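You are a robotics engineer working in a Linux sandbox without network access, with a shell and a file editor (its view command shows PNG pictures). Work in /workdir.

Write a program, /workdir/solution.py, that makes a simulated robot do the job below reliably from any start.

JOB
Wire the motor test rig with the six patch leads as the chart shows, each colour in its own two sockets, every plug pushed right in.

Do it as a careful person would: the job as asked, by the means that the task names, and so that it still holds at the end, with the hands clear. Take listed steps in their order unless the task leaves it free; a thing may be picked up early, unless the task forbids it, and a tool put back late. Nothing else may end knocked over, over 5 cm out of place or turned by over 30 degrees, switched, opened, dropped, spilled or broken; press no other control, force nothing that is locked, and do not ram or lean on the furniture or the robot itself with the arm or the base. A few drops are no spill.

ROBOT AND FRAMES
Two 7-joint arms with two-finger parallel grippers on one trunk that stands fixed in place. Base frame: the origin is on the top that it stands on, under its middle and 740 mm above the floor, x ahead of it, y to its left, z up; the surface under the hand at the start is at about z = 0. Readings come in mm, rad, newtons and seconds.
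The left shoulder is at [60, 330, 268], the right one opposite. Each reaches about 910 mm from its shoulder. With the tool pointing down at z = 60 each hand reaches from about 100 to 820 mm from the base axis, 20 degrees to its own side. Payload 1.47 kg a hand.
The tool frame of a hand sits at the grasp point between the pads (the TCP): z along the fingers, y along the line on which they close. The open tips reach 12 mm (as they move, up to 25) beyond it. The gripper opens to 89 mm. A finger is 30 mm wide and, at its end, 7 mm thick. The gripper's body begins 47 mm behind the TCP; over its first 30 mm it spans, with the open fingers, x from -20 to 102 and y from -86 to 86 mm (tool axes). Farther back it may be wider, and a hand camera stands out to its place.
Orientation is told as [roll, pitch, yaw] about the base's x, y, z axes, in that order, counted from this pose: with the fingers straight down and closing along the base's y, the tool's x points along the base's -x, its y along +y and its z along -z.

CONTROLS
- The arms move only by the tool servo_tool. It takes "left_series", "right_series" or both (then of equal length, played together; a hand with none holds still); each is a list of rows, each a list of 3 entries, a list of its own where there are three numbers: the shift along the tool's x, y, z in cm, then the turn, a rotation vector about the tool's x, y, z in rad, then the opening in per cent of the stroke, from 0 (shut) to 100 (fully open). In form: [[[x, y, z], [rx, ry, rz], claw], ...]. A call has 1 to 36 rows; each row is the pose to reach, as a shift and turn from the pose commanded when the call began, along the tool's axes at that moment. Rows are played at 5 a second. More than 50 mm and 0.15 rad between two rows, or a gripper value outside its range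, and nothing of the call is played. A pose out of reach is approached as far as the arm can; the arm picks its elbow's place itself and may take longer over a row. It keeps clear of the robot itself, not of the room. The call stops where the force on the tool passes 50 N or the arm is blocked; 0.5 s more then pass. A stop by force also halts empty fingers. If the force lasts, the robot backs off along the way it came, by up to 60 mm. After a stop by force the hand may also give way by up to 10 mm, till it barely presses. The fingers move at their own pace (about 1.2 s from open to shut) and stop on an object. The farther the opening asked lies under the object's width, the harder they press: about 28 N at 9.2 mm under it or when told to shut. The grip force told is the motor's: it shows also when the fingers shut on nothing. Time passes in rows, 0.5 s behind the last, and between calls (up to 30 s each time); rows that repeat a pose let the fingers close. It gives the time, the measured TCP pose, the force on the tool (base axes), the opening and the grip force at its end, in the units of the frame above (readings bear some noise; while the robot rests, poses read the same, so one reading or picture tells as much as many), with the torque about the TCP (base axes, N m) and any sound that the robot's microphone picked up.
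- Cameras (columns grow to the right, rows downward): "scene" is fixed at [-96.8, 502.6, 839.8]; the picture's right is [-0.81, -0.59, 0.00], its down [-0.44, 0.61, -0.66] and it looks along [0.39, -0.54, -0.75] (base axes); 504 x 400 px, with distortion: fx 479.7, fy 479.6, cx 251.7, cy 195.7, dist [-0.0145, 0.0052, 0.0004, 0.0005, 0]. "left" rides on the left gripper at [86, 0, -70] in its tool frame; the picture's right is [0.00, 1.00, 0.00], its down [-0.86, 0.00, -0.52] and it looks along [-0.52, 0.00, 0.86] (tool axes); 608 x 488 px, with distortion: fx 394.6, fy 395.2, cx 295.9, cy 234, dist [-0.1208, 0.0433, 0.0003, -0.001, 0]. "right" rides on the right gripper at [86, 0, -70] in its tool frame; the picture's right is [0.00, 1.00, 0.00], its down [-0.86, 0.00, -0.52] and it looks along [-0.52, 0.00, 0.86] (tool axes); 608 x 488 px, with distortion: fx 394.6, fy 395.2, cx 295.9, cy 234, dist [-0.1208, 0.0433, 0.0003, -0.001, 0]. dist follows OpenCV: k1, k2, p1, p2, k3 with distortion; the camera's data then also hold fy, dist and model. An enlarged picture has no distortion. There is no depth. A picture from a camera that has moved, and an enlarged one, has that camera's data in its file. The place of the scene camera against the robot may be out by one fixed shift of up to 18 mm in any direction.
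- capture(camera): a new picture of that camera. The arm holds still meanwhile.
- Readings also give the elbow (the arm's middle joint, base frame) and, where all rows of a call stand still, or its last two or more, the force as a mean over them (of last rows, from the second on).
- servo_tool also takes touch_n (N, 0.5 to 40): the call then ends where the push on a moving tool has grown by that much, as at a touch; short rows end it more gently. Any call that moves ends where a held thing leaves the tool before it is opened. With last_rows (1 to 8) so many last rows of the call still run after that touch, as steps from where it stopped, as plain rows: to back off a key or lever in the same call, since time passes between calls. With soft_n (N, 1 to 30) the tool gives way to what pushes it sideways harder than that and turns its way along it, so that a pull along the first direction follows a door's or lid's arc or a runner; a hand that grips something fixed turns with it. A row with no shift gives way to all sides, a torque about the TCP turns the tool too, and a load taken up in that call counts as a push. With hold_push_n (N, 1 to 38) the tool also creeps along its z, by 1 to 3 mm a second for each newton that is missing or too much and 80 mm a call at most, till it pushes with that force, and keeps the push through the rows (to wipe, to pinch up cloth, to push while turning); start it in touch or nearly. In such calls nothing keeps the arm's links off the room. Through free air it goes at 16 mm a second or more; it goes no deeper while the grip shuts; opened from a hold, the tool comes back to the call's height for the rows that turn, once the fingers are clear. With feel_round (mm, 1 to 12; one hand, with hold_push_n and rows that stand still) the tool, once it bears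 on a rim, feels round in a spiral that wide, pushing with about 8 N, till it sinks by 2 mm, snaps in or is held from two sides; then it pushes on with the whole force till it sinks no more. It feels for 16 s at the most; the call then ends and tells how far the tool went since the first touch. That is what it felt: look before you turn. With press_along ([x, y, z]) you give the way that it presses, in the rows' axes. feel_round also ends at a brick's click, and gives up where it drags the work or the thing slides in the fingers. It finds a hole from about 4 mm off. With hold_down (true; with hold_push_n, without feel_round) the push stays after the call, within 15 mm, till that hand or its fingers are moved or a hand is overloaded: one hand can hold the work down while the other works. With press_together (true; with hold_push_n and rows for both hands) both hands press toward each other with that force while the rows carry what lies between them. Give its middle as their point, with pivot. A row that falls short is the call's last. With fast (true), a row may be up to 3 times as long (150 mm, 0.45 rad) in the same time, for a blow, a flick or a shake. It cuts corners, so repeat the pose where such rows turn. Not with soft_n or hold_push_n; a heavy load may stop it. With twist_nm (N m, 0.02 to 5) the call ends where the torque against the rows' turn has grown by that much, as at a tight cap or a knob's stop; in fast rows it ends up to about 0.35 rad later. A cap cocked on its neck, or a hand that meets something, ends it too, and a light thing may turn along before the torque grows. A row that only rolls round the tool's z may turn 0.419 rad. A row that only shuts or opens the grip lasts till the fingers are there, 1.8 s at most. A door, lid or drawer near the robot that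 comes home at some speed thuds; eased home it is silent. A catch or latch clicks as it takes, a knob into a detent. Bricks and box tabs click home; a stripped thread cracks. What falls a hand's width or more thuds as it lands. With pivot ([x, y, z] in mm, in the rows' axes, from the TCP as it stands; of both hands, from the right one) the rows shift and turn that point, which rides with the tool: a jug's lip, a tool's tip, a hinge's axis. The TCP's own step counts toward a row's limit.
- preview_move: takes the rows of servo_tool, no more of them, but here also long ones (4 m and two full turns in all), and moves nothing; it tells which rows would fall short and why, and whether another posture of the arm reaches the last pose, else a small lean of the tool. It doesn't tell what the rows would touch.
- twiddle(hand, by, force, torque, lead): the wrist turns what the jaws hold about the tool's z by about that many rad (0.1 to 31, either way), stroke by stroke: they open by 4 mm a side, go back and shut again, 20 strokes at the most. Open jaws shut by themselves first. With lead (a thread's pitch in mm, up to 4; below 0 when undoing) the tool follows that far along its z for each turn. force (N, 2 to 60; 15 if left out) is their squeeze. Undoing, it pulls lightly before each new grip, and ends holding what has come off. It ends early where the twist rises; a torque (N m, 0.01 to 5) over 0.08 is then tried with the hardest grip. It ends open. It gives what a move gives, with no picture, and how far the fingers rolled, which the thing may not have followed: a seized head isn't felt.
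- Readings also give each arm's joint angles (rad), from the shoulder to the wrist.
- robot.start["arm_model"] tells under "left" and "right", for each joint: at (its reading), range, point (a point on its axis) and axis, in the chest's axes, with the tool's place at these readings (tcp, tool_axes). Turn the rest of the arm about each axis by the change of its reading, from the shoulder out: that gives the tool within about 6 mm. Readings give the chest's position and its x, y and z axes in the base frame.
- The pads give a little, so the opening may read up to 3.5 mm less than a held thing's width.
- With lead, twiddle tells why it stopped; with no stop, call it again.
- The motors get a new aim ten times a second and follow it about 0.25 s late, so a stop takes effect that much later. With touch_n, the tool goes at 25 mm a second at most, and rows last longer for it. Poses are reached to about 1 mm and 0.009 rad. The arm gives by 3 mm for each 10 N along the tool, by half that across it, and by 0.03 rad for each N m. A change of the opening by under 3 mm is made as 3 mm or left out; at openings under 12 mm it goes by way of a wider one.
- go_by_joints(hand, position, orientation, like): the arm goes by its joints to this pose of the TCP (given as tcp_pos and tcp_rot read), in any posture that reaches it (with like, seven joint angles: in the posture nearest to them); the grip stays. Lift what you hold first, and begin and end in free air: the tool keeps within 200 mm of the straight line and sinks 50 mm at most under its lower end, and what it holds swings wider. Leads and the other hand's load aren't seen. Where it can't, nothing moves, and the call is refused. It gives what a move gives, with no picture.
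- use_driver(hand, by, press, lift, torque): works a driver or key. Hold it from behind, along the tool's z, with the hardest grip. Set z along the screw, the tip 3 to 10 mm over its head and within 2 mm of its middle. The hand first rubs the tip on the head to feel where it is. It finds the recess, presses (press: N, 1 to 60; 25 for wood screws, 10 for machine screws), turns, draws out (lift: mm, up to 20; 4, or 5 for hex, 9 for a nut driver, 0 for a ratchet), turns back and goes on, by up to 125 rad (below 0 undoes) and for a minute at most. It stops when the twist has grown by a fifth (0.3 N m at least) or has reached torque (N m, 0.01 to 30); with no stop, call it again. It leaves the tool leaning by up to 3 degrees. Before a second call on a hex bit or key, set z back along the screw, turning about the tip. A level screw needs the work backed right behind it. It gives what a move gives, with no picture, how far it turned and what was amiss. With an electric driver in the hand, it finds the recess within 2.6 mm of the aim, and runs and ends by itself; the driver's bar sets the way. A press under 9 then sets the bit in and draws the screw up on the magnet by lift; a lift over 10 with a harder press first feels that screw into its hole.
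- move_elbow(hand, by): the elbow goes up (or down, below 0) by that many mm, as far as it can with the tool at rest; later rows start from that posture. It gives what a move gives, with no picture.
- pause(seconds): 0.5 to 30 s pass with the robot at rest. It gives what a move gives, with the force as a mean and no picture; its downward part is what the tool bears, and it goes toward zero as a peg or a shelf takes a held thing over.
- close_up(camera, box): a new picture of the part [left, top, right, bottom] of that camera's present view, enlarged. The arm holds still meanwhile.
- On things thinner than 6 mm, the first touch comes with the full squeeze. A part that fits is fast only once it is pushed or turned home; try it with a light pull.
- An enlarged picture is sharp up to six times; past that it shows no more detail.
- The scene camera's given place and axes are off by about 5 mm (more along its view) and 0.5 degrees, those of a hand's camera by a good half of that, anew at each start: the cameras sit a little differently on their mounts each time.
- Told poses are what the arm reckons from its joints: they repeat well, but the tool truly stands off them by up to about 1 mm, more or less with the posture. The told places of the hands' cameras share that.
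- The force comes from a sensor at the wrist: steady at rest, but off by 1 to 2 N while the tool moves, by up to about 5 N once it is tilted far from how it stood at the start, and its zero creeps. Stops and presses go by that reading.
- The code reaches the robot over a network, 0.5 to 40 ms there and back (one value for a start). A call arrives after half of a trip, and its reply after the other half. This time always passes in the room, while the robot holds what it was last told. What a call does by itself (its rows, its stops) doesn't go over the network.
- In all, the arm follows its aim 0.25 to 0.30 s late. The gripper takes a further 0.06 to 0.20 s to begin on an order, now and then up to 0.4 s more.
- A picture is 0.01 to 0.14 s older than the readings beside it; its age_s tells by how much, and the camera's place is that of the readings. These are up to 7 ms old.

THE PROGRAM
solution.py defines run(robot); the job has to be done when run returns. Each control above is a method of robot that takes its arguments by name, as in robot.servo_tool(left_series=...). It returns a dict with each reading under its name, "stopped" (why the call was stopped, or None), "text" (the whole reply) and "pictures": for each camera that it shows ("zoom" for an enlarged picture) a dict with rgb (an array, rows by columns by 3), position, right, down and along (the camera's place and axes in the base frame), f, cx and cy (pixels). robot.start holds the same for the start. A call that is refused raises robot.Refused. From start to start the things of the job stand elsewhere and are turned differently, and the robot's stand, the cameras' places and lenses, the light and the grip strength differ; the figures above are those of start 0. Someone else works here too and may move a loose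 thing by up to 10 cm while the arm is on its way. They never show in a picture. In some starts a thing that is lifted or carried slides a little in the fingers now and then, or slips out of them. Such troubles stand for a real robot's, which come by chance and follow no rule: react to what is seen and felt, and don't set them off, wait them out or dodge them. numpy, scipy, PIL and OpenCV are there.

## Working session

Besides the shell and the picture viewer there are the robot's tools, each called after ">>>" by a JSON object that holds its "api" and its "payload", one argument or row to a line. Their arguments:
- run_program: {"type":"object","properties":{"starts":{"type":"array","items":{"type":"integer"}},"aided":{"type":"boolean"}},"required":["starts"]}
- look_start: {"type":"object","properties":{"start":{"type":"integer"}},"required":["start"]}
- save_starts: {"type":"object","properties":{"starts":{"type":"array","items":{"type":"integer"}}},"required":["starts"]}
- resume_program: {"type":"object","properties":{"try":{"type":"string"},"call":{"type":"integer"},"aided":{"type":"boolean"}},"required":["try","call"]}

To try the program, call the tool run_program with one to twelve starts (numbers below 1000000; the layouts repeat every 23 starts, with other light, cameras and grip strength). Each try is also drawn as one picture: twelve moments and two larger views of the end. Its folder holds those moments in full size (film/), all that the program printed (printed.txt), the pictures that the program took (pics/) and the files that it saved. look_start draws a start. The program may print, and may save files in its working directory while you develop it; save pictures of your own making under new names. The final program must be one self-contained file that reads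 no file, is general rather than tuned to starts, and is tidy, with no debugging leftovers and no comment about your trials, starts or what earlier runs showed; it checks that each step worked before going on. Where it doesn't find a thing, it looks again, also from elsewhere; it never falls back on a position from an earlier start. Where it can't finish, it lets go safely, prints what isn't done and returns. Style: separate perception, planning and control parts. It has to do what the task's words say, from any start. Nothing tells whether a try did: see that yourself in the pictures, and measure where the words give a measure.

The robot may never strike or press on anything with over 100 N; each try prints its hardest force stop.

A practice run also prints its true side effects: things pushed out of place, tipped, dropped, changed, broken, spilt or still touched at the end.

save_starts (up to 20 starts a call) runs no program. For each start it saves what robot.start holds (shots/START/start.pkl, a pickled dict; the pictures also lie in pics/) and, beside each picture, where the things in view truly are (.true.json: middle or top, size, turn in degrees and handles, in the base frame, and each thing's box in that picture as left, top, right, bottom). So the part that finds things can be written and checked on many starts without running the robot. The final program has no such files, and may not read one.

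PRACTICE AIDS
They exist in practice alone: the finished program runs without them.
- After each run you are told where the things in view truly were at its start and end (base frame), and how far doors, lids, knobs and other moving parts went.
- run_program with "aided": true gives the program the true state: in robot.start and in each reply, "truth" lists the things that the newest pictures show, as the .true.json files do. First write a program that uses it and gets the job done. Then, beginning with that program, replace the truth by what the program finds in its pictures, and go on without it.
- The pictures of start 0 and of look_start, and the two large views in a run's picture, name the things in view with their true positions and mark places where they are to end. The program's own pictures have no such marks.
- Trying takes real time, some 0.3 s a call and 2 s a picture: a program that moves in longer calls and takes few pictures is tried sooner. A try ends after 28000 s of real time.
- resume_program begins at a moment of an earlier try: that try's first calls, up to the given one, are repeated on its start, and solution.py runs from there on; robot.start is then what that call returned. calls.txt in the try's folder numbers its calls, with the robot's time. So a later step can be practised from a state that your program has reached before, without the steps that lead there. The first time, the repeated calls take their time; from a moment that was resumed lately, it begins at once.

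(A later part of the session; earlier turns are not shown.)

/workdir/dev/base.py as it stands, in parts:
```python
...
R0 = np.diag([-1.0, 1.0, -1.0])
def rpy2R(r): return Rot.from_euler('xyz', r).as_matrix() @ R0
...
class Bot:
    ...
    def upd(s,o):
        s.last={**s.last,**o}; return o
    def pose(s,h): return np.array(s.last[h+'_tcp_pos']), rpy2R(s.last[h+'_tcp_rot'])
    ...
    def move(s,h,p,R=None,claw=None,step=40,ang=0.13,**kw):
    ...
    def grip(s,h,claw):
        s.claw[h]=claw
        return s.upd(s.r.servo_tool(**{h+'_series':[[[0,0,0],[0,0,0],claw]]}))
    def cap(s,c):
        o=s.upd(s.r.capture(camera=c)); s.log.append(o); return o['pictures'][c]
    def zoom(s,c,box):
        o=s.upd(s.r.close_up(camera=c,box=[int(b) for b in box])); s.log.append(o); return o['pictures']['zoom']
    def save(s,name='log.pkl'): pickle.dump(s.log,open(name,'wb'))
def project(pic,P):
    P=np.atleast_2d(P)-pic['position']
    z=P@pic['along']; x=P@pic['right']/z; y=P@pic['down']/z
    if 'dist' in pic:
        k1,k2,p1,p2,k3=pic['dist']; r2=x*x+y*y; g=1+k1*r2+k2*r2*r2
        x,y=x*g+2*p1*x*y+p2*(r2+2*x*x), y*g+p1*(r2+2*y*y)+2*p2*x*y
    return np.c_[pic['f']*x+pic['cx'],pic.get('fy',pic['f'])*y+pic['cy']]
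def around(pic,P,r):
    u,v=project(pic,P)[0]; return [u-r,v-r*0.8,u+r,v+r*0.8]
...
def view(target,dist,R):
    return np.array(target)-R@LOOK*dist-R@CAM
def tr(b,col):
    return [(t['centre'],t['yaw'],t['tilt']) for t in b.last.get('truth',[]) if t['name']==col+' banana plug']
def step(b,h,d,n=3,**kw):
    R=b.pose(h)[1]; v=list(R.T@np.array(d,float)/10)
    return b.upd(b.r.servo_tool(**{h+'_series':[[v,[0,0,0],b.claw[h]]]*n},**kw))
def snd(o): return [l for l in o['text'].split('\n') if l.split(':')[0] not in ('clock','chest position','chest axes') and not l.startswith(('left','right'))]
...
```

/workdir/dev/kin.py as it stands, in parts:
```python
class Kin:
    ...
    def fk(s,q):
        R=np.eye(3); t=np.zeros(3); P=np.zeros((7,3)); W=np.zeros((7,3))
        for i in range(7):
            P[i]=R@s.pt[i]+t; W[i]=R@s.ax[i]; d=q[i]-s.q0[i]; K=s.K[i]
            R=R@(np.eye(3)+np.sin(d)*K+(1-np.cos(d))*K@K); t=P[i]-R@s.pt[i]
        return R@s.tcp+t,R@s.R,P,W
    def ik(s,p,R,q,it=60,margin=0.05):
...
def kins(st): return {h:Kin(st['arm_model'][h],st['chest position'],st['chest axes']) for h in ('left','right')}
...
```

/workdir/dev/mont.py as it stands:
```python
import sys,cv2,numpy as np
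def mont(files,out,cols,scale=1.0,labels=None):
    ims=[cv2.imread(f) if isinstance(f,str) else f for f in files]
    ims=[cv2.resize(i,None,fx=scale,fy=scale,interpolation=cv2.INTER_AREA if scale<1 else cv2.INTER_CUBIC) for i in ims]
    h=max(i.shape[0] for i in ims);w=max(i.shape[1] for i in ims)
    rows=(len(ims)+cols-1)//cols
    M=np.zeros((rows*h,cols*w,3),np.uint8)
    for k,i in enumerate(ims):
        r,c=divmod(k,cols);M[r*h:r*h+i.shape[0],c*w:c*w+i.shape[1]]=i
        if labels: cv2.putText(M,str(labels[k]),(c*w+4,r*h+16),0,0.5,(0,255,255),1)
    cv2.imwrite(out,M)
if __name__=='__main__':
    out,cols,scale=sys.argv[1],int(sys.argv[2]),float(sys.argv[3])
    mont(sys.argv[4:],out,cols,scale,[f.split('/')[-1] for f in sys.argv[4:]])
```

```bash
cd /workdir; R=runs/008_start0; ls $R/pics | grep png | tr '\n' ' '; python3 - <<'E'
import cv2,glob,sys
sys.path.insert(0,'dev')
from mont import mont
f=sorted(glob.glob('runs/008_start0/pics/*_left.png'))[-2:]
ims=[cv2.resize(cv2.imread(x)[150:330,190:400],None,fx=2.5,fy=2.5,interpolation=cv2.INTER_CUBIC) for x in f]
mont(ims+[cv2.imread(sorted(glob.glob('runs/008_start0/pics/*_zoom.png'))[-1])],'view/a.png',3)
E
```

```text
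080_left.png 101_left.png 102_zoom.png 
```

View /workdir/view/a.png

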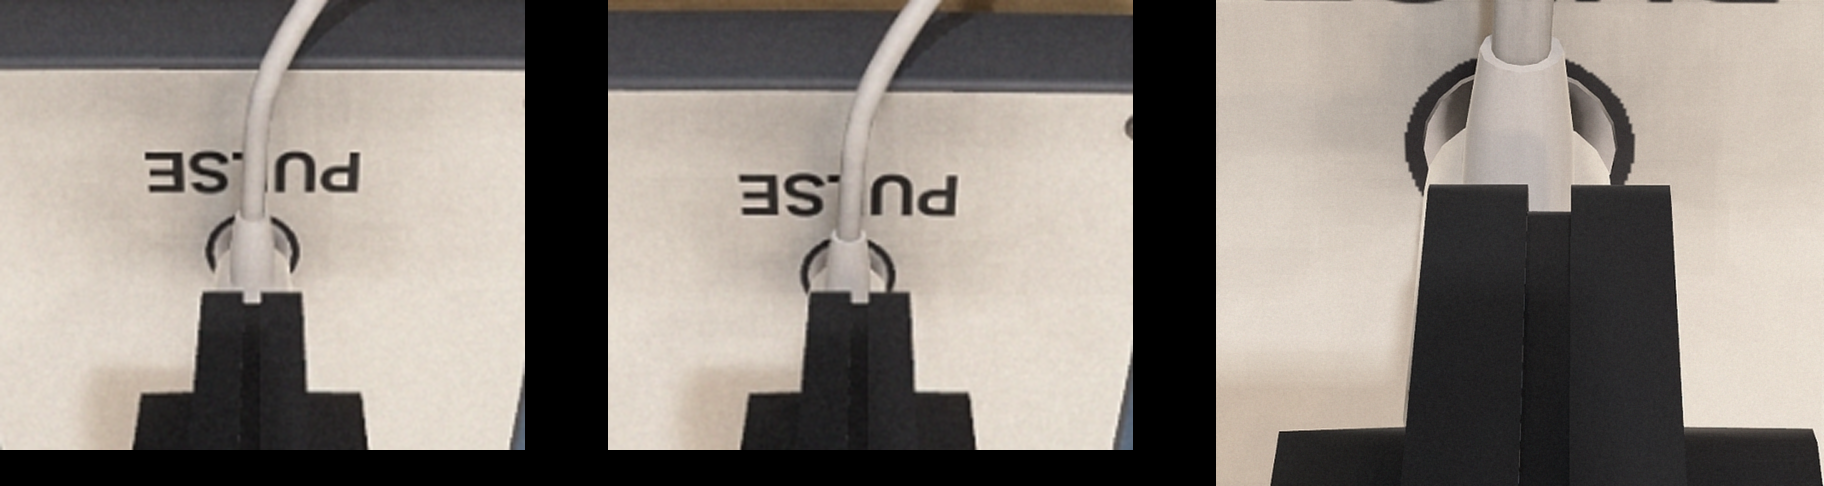

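```bash
cd /workdir; cat > dev/e6.py <<'E'
def run(robot):
    b=Bot(robot)
    b.claw['left']=0
    step(b,'left',[0,0,5])
    b.grip('left',25)
    b.move('left',[249.5,139.5,110],R0)
    b.grip('left',0)
    o=b.move('left',[249.,139.5,98],R0)
    f=np.zeros(3)
    for i in range(26):
        o=step(b,'left',[0.15*f[0]-0.05*(f[2]>1),0.15*f[1]+0.05*(f[2]>1),-1.0]); f=np.array(o['left_ft_force']); print(o['left_tcp_pos'],o['left_ft_force'],o['left_torque'],snd(o))
        if o['left_ft_force'][2]>34: break
    b.move('left',[249.5,139.5,110],R0)
    p=b.cap('left'); print(tr(b,'white'))
    R=rpy2R([0,-0.4,1.2])
    b.move('left',[249.5,139.5,150],R0)
    b.move('left',view([250,138,50],200,R),R)
    p=b.cap('left'); print(tr(b,'white'))
    b.zoom('left',around(p,[250,138,50],50))
    b.save()
E
cat dev/base.py dev/kin.py dev/e6.py > solution.py
```

```text
(no output)
```

>>> {"api": "resume_program", "payload": {
  "try": "007_start0",
  "call": 60,
  "aided": true
}}

```text
start 0: the program ran to its end; ended at 114 s after 35 calls; force stops 0; side effects: none; picture: runs/009_start0/film.png
truly, at the start (base frame, mm): red patch lead middle [272.0, 312.0, 24.0]; red banana plug middle [373.0, 315.0, 26.0], turned -178.0 degrees; black patch lead middle [406.0, 225.0, 17.0]; black banana plug middle [314.0, 255.0, 26.0], turned -5.0 degrees; black banana plug middle [472.0, 203.0, 6.0], turned -103.0 degrees; white patch lead middle [330.0, 285.0, 24.0]; white banana plug middle [230.0, 289.0, 24.0], turned 0.0 degrees; white banana plug middle [430.0, 289.0, 24.0], turned 180.0 degrees; yellow patch lead middle [330.0, -323.0, 24.0]; yellow banana plug middle [230.0, -319.0, 24.0], turned 0.0 degrees; yellow banana plug middle [430.0,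 -319.0, 24.0], turned 180.0 degrees; blue patch lead middle [356.0, -329.0, 26.0]; blue banana plug middle [304.0, -309.0, 26.0], turned 50.0 degrees; blue banana plug middle [351.0, -294.0, 26.0], turned -32.0 degrees; green patch lead middle [391.0, -347.0, 29.0]; green banana plug middle [293.0, -369.0, 27.0], turned 13.0 degrees
truly, at the end (base frame, mm): red patch lead middle [272.0, 312.0, 24.0]; red banana plug middle [175.0, 304.0, 9.0], turned 41.0 degrees; red banana plug middle [373.0, 315.0, 26.0], turned -178.0 degrees; black patch lead middle [406.0, 225.0, 17.0]; black banana plug middle [314.0, 255.0, 26.0], turned -5.0 degrees; white patch lead middle [202.0, 197.0, 31.0]; white banana plug middle [224.0, 285.0, 24.0], turned -114.0 degrees; white banana plug middle [248.0, 139.0, 46.0], turned 179.0 degrees; yellow patch lead middle [330.0, -323.0, 24.0]; yellow banana plug middle [230.0, -319.0, 24.0], turned 0.0 degrees; yellow banana plug middle [430.0, -319.0, 24.0], turned 180.0 degrees; blue patch lead middle [356.0, -329.0, 26.0]; blue banana plug middle [304.0, -309.0, 26.0], turned 50.0 degrees; blue banana plug middle [351.0, -294.0, 26.0], turned -32.0 degrees; green patch lead middle [391.0, -347.0, 29.0]; green banana plug middle [293.0, -369.0, 27.0], turned 13.0 degrees
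[248.6, 139.9, 96.7] [-0.1, 0.1, 0.0] [-0.02, -0.02, 0.01] []
[249.0, 139.1, 95.7] [0.0, 0.1, 0.0] [-0.02, -0.01, 0.01] []
[249.0, 139.2, 95.6] [-0.1, -0.5, 2.5] [-0.06, -0.04, 0.0] []
[249.2, 139.0, 95.5] [-0.3, -0.2, 4.9] [-0.03, 0.02, 0.01] []
[249.3, 138.9, 95.5] [-1.0, 0.1, 7.3] [0.0, 0.02, 0.01] []
[249.7, 138.6, 95.5] [-1.1, 0.7, 9.5] [0.01, 0.04, 0.01] []
[249.8, 138.8, 95.2] [-1.4, 0.4, 11.1] [0.01, 0.01, 0.01] []
[249.4, 138.7, 95.0] [-1.4, 0.4, 11.9] [0.03, 0.03, 0.01] []
[249.2, 138.3, 94.6] [-1.1, 0.8, 13.1] [0.06, -0.01, 0.01] []
[249.4, 138.7, 94.2] [-1.6, 0.2, 15.1] [0.02, 0.04, 0.0] []
[248.7, 139.3, 90.9] [0.2, -0.1, 7.9] [-0.02, -0.04, 0.01] ['heard: snap']
[248.9, 138.7, 90.0] [-0.7, -0.1, 9.6] [0.0, 0.0, 0.01] []
[248.8, 138.3, 90.0] [-0.2, 1.5, 11.4] [0.05, -0.01, 0.02] []
[249.0, 138.5, 90.0] [-1.3, 0.0, 13.3] [0.0, 0.02, 0.01] []
[248.9, 138.3, 90.0] [-0.8, 1.7, 15.8] [0.05, 0.0, 0.01] []
[248.9, 138.3, 89.9] [-0.6, 1.1, 17.7] [0.06, 0.0, 0.01] []
[248.8, 138.3, 89.9] [-1.3, 2.2, 20.5] [0.06, 0.0, 0.01] []
[248.8, 138.3, 89.9] [-2.4, 3.2, 23.4] [0.1, 0.01, 0.01] []
[248.8, 138.3, 89.9] [-1.9, 2.1, 25.0] [0.07, 0.03, 0.0] []
[248.8, 138.3, 89.9] [-3.0, 3.0, 27.8] [0.09, 0.01, 0.01] []
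[248.8, 138.4, 89.8] [-2.5, 1.5, 29.5] [0.09, 0.03, 0.0] []
[248.8, 138.5, 89.8] [-2.4, 0.2, 31.2] [0.04, 0.02, -0.01] []
[248.8, 138.5, 89.8] [-3.4, 1.0, 33.9] [0.05, 0.03, -0.01] []
[248.8, 138.5, 89.8] [-4.4, 2.0, 36.8] [0.07, 0.05, 0.0] []
[([224.0, 285.0, 24.0], -114.0, 4), ([248.0, 139.0, 46.0], 179.0, 1)]
[([224.0, 285.0, 24.0], -114.0, 4), ([248.0, 139.0, 46.0], 179.0, 1)]
```

```bash
cd /workdir; python3 dev/mont.py view/a.png 2 0.8 $(ls runs/009_start0/pics/*_left.png | tail -1) $(ls runs/009_start0/pics/*_zoom.png | tail -1)
```

```text
(no output)
```

View /workdir/view/a.png

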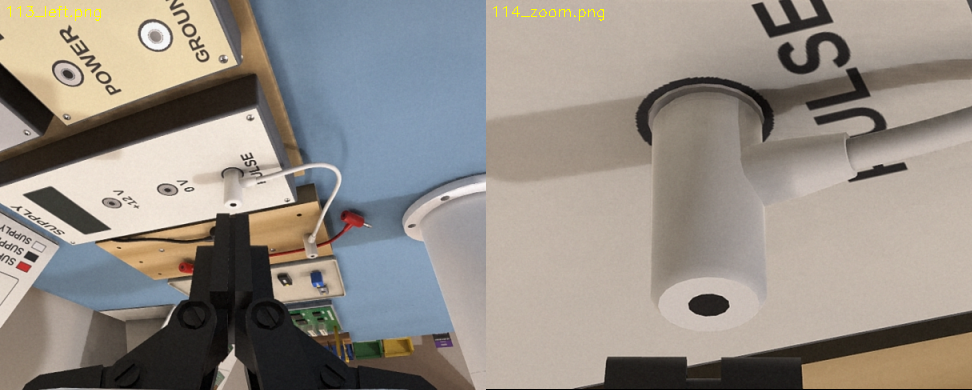

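```bash
cd /workdir; cat > dev/t.py <<'E'
exec(open('dev/base.py').read()); exec(open('dev/kin.py').read())
L=pickle.load(open('runs/005_start0/log.pkl','rb'))
def rect(pic,x0,x1,y0,y1,z,res):
    X,Y=np.meshgrid(np.arange(x1,x0,-res),np.arange(y1,y0,-res),indexing='ij')
    uv=project(pic,np.c_[X.ravel(),Y.ravel(),np.full(X.size,z)]).reshape(X.shape+(2,)).astype(np.float32)
    return cv2.remap(pic['rgb'],uv[...,0],uv[...,1],cv2.INTER_CUBIC)
S=np.array([(250,138),(300,138),(350,138),(246,37),(246,-15),(246,-66),(296,37),(296,-66),(377,37),(377,-66),(250,-167),(310,-167)],float)
r=np.hypot(*np.mgrid[-40:41,-40:41])*.25
T=np.ones_like(r); T[(r<7.5)]=0.15; T[r<6.2]=0.6; T[r<2.4]=0.1; T=cv2.GaussianBlur(T.astype(np.float32),(0,0),2)
for i,o in enumerate(L):
    pic=list(o['pictures'].values())[0]
    out=[]
    for j,s in enumerate(S[[0,2,3,5,8,10]]):
        im=rect(pic,s[0]-22,s[0]+22,s[1]-22,s[1]+22,42,.25).mean(2).astype(np.float32)
        m=cv2.matchTemplate(im,T,cv2.TM_CCOEFF_NORMED); a,c=np.unravel_index(m.argmax(),m.shape)
        out.append(f'({s[0]+22-(a+40)*.25:6.1f},{s[1]+22-(c+40)*.25:6.1f})' if m.max()>0.6 else ' '*15)
    print(i,*out,pic['position'],pic['along'])
E
python3 dev/t.py
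```

```text
0 ( 249.0, 135.0)                 ( 244.8,  34.2) ( 244.2, -68.5)                 ( 247.8,-169.2) [299.2  -9.5 371.3] [ 0.  0. -1.]
1 ( 249.5, 134.2)                                 ( 244.5, -67.8) ( 373.8,  33.2) ( 247.8,-167.5) [120.  -10.8 322.3] [ 0.52 -0.   -0.86]
2                 ( 351.2, 131.8) ( 248.5,  32.0) ( 248.0, -70.0) ( 378.2,  31.2) ( 251.5,-170.5) [250.8 -73.2 360.6] [ 0.15  0.19 -0.97]
3 ( 256.8, 134.0) ( 355.0, 133.5) ( 252.2,  33.8) ( 251.8, -68.5)                 ( 255.2,-168.8) [317.4 -87.3 360.6] [-0.06  0.23 -0.97]
4                 ( 355.8, 138.8) ( 253.2,  38.5) ( 252.8, -63.5) ( 383.0,  38.0) ( 256.5,-163.8) [378.6 -21.3 360.7] [-0.23  0.03 -0.97]
5 ( 248.5, 137.2) ( 344.8, 136.8) ( 244.0,  38.2)                                                 [153.1 133.4 203.4] [ 0.51  0.   -0.86]
6 ( 248.5, 137.5)                                                                                 [152.8 133.5 203.5] [ 0.51  0.   -0.86]
7 ( 249.2, 137.5) ( 346.8, 137.0) ( 244.8,  37.5)                                                 [252.  135.  230.8] [ 0.  0. -1.]
8 ( 249.2, 137.8)                                                                                 [252.  135.  230.8] [ 0.  0. -1.]
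9 ( 248.0, 140.2)                                                                                 [229.1 260.6 210.5] [ 0. -0. -1.]
10                                                                                                 [229.2 260.6 210.5] [ 0. -0. -1.]
```

```bash
cd /workdir; cat >> dev/t.py <<'E'
from scipy.optimize import least_squares
obs=[]
for i,o in enumerate(L):
    if 'pose' not in o: continue
    pic=o['pictures']['left']
    for j,s in enumerate(S):
        im=rect(pic,s[0]-22,s[0]+22,s[1]-22,s[1]+22,42,.25).mean(2).astype(np.float32)
        m=cv2.matchTemplate(im,T,cv2.TM_CCOEFF_NORMED); a,c=np.unravel_index(m.argmax(),m.shape)
        if m.max()>0.6: obs.append((i,j,project(pic,[s[0]+22-(a+40)*.25,s[1]+22-(c+40)*.25,42])[0]))
def cam(i,x):
    pic=dict(L[i]['pictures']['left']); p,R=L[i]['pose']; D=R@Rot.from_rotvec(x[3:6]/100).as_matrix()@R.T
    pic['position']=pic['position']+R@x[:3]
    pic['f']*=1+x[6]/100; pic['fy']*=1+x[6]/100
    for k in('right','down','along'): pic[k]=D@pic[k]
    return pic
for V,wf in (((0,1,2,3,4,5,7,9),100),((0,1,2,3,4,5,7,9),0.01),((0,1,5,7,9),100),((0,1,5,7,9),0.01)):
    ob=[o for o in obs if o[0] in V]
    def res(x):
        P=np.c_[x[8:].reshape(-1,2),np.full(12,x[7])]; C={i:cam(i,x) for i in V}
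        return np.r_[np.concatenate([project(C[i],P[j])[0]-uv for i,j,uv in ob]),x[:3]/3*.1,x[3:6]/.5*.1,x[6]*wf,(x[7]-42)*5]
    x=least_squares(res,np.r_[np.zeros(7),42,S.ravel()],loss='soft_l1',f_scale=.3)
    print(x.x[:8],np.sqrt((x.fun**2).mean()),np.abs(x.fun).max()); print(x.x[8:].reshape(-1,2).T)
E
python3 dev/t.py | tail -12
```

```text
[ 0.26  1.31 -4.88 -0.17 -0.44 -0.44  0.   42.03] 0.19887660940740715 0.524174540404033
[[ 252.08  302.15  352.11  247.9   247.84  247.84  297.8   297.7   379.9   379.7   251.79  311.54]
 [ 139.5   139.43  139.34   37.31  -14.63  -66.52   37.24  -66.53   37.02  -66.72 -168.3  -168.35]]
[ 0.27  1.3  -4.89 -0.17 -0.44 -0.45  0.01 42.03] 0.1988448412233048 0.522212554909089
[[ 252.08  302.15  352.1   247.9   247.84  247.84  297.8   297.7   379.9   379.7   251.8   311.54]
 [ 139.5   139.42  139.34   37.31  -14.63  -66.52   37.23  -66.53   37.02  -66.72 -168.29 -168.34]]
[ 1.46 -1.9  -4.23 -0.11 -0.89 -0.77  0.   42.02] 0.19557442125917449 0.4525548780123927
[[ 251.68  301.77  352.01  247.73  247.82  248.17  297.77  297.94  380.45  380.05  252.32  312.17]
 [ 136.51  136.64  136.71   34.39  -17.66  -69.53   34.4   -69.41   34.75  -69.25 -171.11 -171.24]]
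[ 2.12 -1.54 -5.68 -0.28 -0.86 -0.88  0.75 42.01] 0.19036337525529956 0.38648418152277486
[[ 251.83  301.92  352.13  247.9   248.06  248.41  297.87  298.05  380.24  379.89  252.6   312.23]
 [ 137.27  137.41  137.52   35.2   -16.61  -68.37   35.33  -68.19   35.72  -67.97 -169.52 -169.55]]
```

```bash
cd /workdir
cat > dev/e7.py <<'E'
def look(b,name):
    p=b.cap('left'); P,R=b.pose('left'); b.log[-1]['pose']=(P,R); b.zoom('left',around(p,P+R@[32,0,28],70)); print(name,P,tr(b,'red'))
def run(robot):
    b=Bot(robot)
    R=rpy2R([0,0,np.pi])
    b.move('left',[343,311,200],rpy2R([0,0,1.6]),claw=18)
    b.move('left',[343,311,120],R)
    b.move('left',[343,310.5,62],R)
    look(b,'above')
    o=b.move('left',[343,310.5,35],R,touch_n=3,step=5); print(o['left_tcp_pos'])
    o=b.move('left',np.array(o['left_tcp_pos'])+[0,0,1],R)
    o=b.grip('left',0); print(o['left_tcp_pos'],o['left_ft_force'],o['left_opening'],o['left_finger_force'])
    look(b,'gripped')
    b.move('left',[343,311,100],R)
    look(b,'lift')
    b.move('left',[330,300,260],R)
    look(b,'high')
    b.upd(robot.pause(seconds=2))
    look(b,'high2')
    b.move('left',[330,280,260],rpy2R([0.45,0,np.pi]))
    look(b,'roll')
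    b.upd(robot.pause(seconds=2))
    look(b,'roll2')
    b.move('left',[318,139,260],R)
    b.move('left',[318,139,110],R)
    b.upd(robot.pause(seconds=2))
    look(b,'over')
    b.save()
E
cat dev/base.py dev/kin.py dev/e7.py > solution.py
```

```text
(no output)
```

>>> {"api": "run_program", "payload": {
  "starts": [0],
  "aided": true
}}

```text
start 0: the program ran to its end; ended at 26 s after 30 calls; force stops 0; side effects: red patch is still touched; picture: runs/010_start0/film.png
truly, at the start (base frame, mm): red patch lead middle [272.0, 312.0, 24.0]; red banana plug middle [373.0, 315.0, 26.0], turned -178.0 degrees; black patch lead middle [406.0, 225.0, 17.0]; black banana plug middle [314.0, 255.0, 26.0], turned -5.0 degrees; black banana plug middle [472.0, 203.0, 6.0], turned -103.0 degrees; white patch lead middle [330.0, 285.0, 24.0]; white banana plug middle [230.0, 289.0, 24.0], turned 0.0 degrees; white banana plug middle [430.0, 289.0, 24.0], turned 180.0 degrees; yellow patch lead middle [330.0, -323.0, 24.0]; yellow banana plug middle [230.0, -319.0, 24.0], turned 0.0 degrees; yellow banana plug middle [430.0, -319.0, 24.0], turned 180.0 degrees; blue patch lead middle [356.0, -329.0, 26.0]; blue banana plug middle [304.0, -309.0, 26.0], turned 50.0 degrees; blue banana plug middle [351.0, -294.0, 26.0], turned -32.0 degrees; green patch lead middle [391.0, -347.0, 29.0]; green banana plug middle [293.0, -369.0, 27.0], turned 13.0 degrees
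truly, at the end (base frame, mm): red patch lead middle [271.0, 123.0, 76.0]; red banana plug middle [289.0, 123.0, 49.0], turned 172.0 degrees; red banana plug middle [348.0, 134.0, 89.0], turned 175.0 degrees; black patch lead middle [406.0, 225.0, 17.0]; black banana plug middle [314.0, 255.0, 26.0], turned -5.0 degrees; white patch lead middle [330.0, 285.0, 24.0]; white banana plug middle [230.0, 289.0, 24.0], turned 0.0 degrees; yellow patch lead middle [330.0, -323.0, 24.0]; yellow banana plug middle [230.0, -319.0, 24.0], turned 0.0 degrees; yellow banana plug middle [430.0, -319.0, 24.0], turned 180.0 degrees; blue patch lead middle [356.0, -329.0, 26.0]; blue banana plug middle [304.0, -309.0, 26.0], turned 50.0 degrees; blue banana plug middle [351.0, -294.0, 26.0], turned -32.0 degrees; green patch lead middle [391.0, -347.0, 29.0]; green banana plug middle [293.0, -369.0, 27.0], turned 13.0 degrees; green banana plug middle [471.0, -338.0, 8.0], turned 133.0 degrees
above [342.8 310.4  62. ] [([175.0, 304.0, 9.0], 41.0, 96), ([373.0, 315.0, 26.0], -178.0, 76)]
stopped stopped in row 6 (left hand): the force on the tool changed by as much as was asked; the commanded pose now lies on the row's line, as far along as the tool got
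[343.6, 310.5, 45.2]
[343.0, 310.6, 46.0] [0.1, -0.2, -0.1] 2.3 28.3
gripped [343.  310.6  46. ] [([373.0, 317.0, 27.0], -174.0, 75)]
lift [343.6 311.1 100.1] [([373.0, 315.0, 76.0], -176.0, 30)]
high [329.6 300.2 260.8] [([359.0, 303.0, 237.0], -177.0, 27)]
high2 [329.3 300.5 260.3] [([276.0, 307.0, 94.0], 91.0, 71), ([359.0, 303.0, 236.0], -177.0, 27)]
roll [330.8 279.5 259.5] [([280.0, 290.0, 96.0], 93.0, 75), ([360.0, 275.0, 237.0], -175.0, 31)]
roll2 [330.7 279.6 259.5] [([282.0, 278.0, 94.0], 93.0, 71), ([360.0, 275.0, 237.0], -175.0, 27)]
over [318.4 139.3 110.2] [([289.0, 123.0, 49.0], 172.0, 90), ([348.0, 134.0, 89.0], 175.0, 61)]
```

```bash
cd /workdir; python3 dev/mont.py view/a.png 4 0.6 $(ls runs/010_start0/pics/*_zoom.png)
```

```text
(no output)
```

View /workdir/view/a.png

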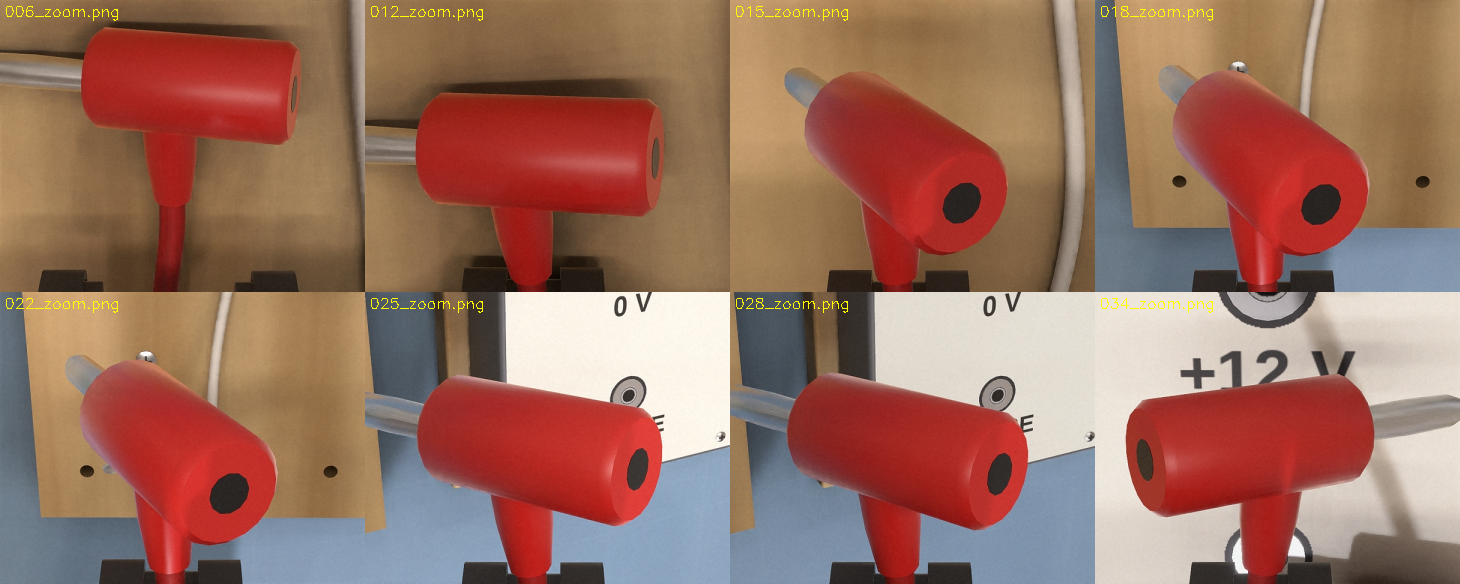

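```bash
cd /workdir; cat > dev/t.py <<'E'
exec(open('dev/base.py').read()); exec(open('dev/kin.py').read())
st=pickle.load(open('shots/0/start.pkl','rb')); K=kins(st)
def track(k,q,p1,R1,n=30):
    p0,Ra,_,_=k.fk(q); w=Rot.from_matrix(Ra.T@R1).as_rotvec()
    for i in range(1,n+1):
        q=k.ik(p0+(p1-p0)*i/n,Ra@Rot.from_rotvec(w*i/n).as_matrix(),q)
        if q is None: return None
    return q
k=K['left']; q=k.q0
obs=[[1.641,0.401,-1.148,1.67,0.599,1.813,-2.712],[1.953,-0.466,-0.681,2.314,-0.305,1.211,-1.705],[1.833,-0.382,-0.869,2.211,-0.007,1.093,-1.251],[1.525,-0.41,-0.546,2.361,-0.133,0.855,-0.284],[1.206,-0.309,-0.157,2.302,-0.351,0.979,1.084]]
for o in obs:
    p,R,P,_=k.fk(o); q=track(k,q,p,R); print(q,np.array(o),k.fk(q)[2][3],P[3]); q=np.array(o)
k=K['right']; o=[1.37,-0.531,-0.658,2.346,-0.51,1.038,-2.25]; p,R,P,_=k.fk(o); q=track(k,k.q0,p,R); print(q,o,k.fk(q)[2][3],P[2:4],k.fk(o)[3][3])
E
python3 dev/t.py; python3 dev/mont.py view/a.png 3 1.1 shots/{7,4,14}/pics/000_scene.png
```

```text
[ 1.65  0.41 -1.16  1.67  0.6   1.82 -2.72] [ 1.64  0.4  -1.15  1.67  0.6   1.81 -2.71] [ 97.66 191.56 528.8 ] [ 98.29 192.72 529.32]
[ 1.95 -0.47 -0.68  2.31 -0.3   1.21 -1.71] [ 1.95 -0.47 -0.68  2.31 -0.3   1.21 -1.71] [126.   406.03 548.1 ] [126.17 405.99 548.07]
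[ 1.82 -0.37 -0.86  2.21  0.    1.09 -1.26] [ 1.83 -0.38 -0.87  2.21 -0.01  1.09 -1.25] [116.64 393.27 553.27] [118.88 394.71 552.5 ]
[ 1.53 -0.41 -0.55  2.36 -0.14  0.86 -0.28] [ 1.52 -0.41 -0.55  2.36 -0.13  0.85 -0.28] [ 84.39 407.19 554.43] [ 83.76 406.8  554.59]
[ 1.21 -0.31 -0.16  2.3  -0.35  0.98  1.09] [ 1.21 -0.31 -0.16  2.3  -0.35  0.98  1.08] [ 54.05 370.34 562.85] [ 53.47 369.99 562.88]
[ 1.38 -0.53 -0.66  2.35 -0.51  1.04 -2.25] [1.37, -0.531, -0.658, 2.346, -0.51, 1.038, -2.25] [  69.79 -447.6   541.25] [[  30.21 -475.36  520.58]
 [  68.86 -446.71  541.67]] [-0.67  0.67  0.31]
```

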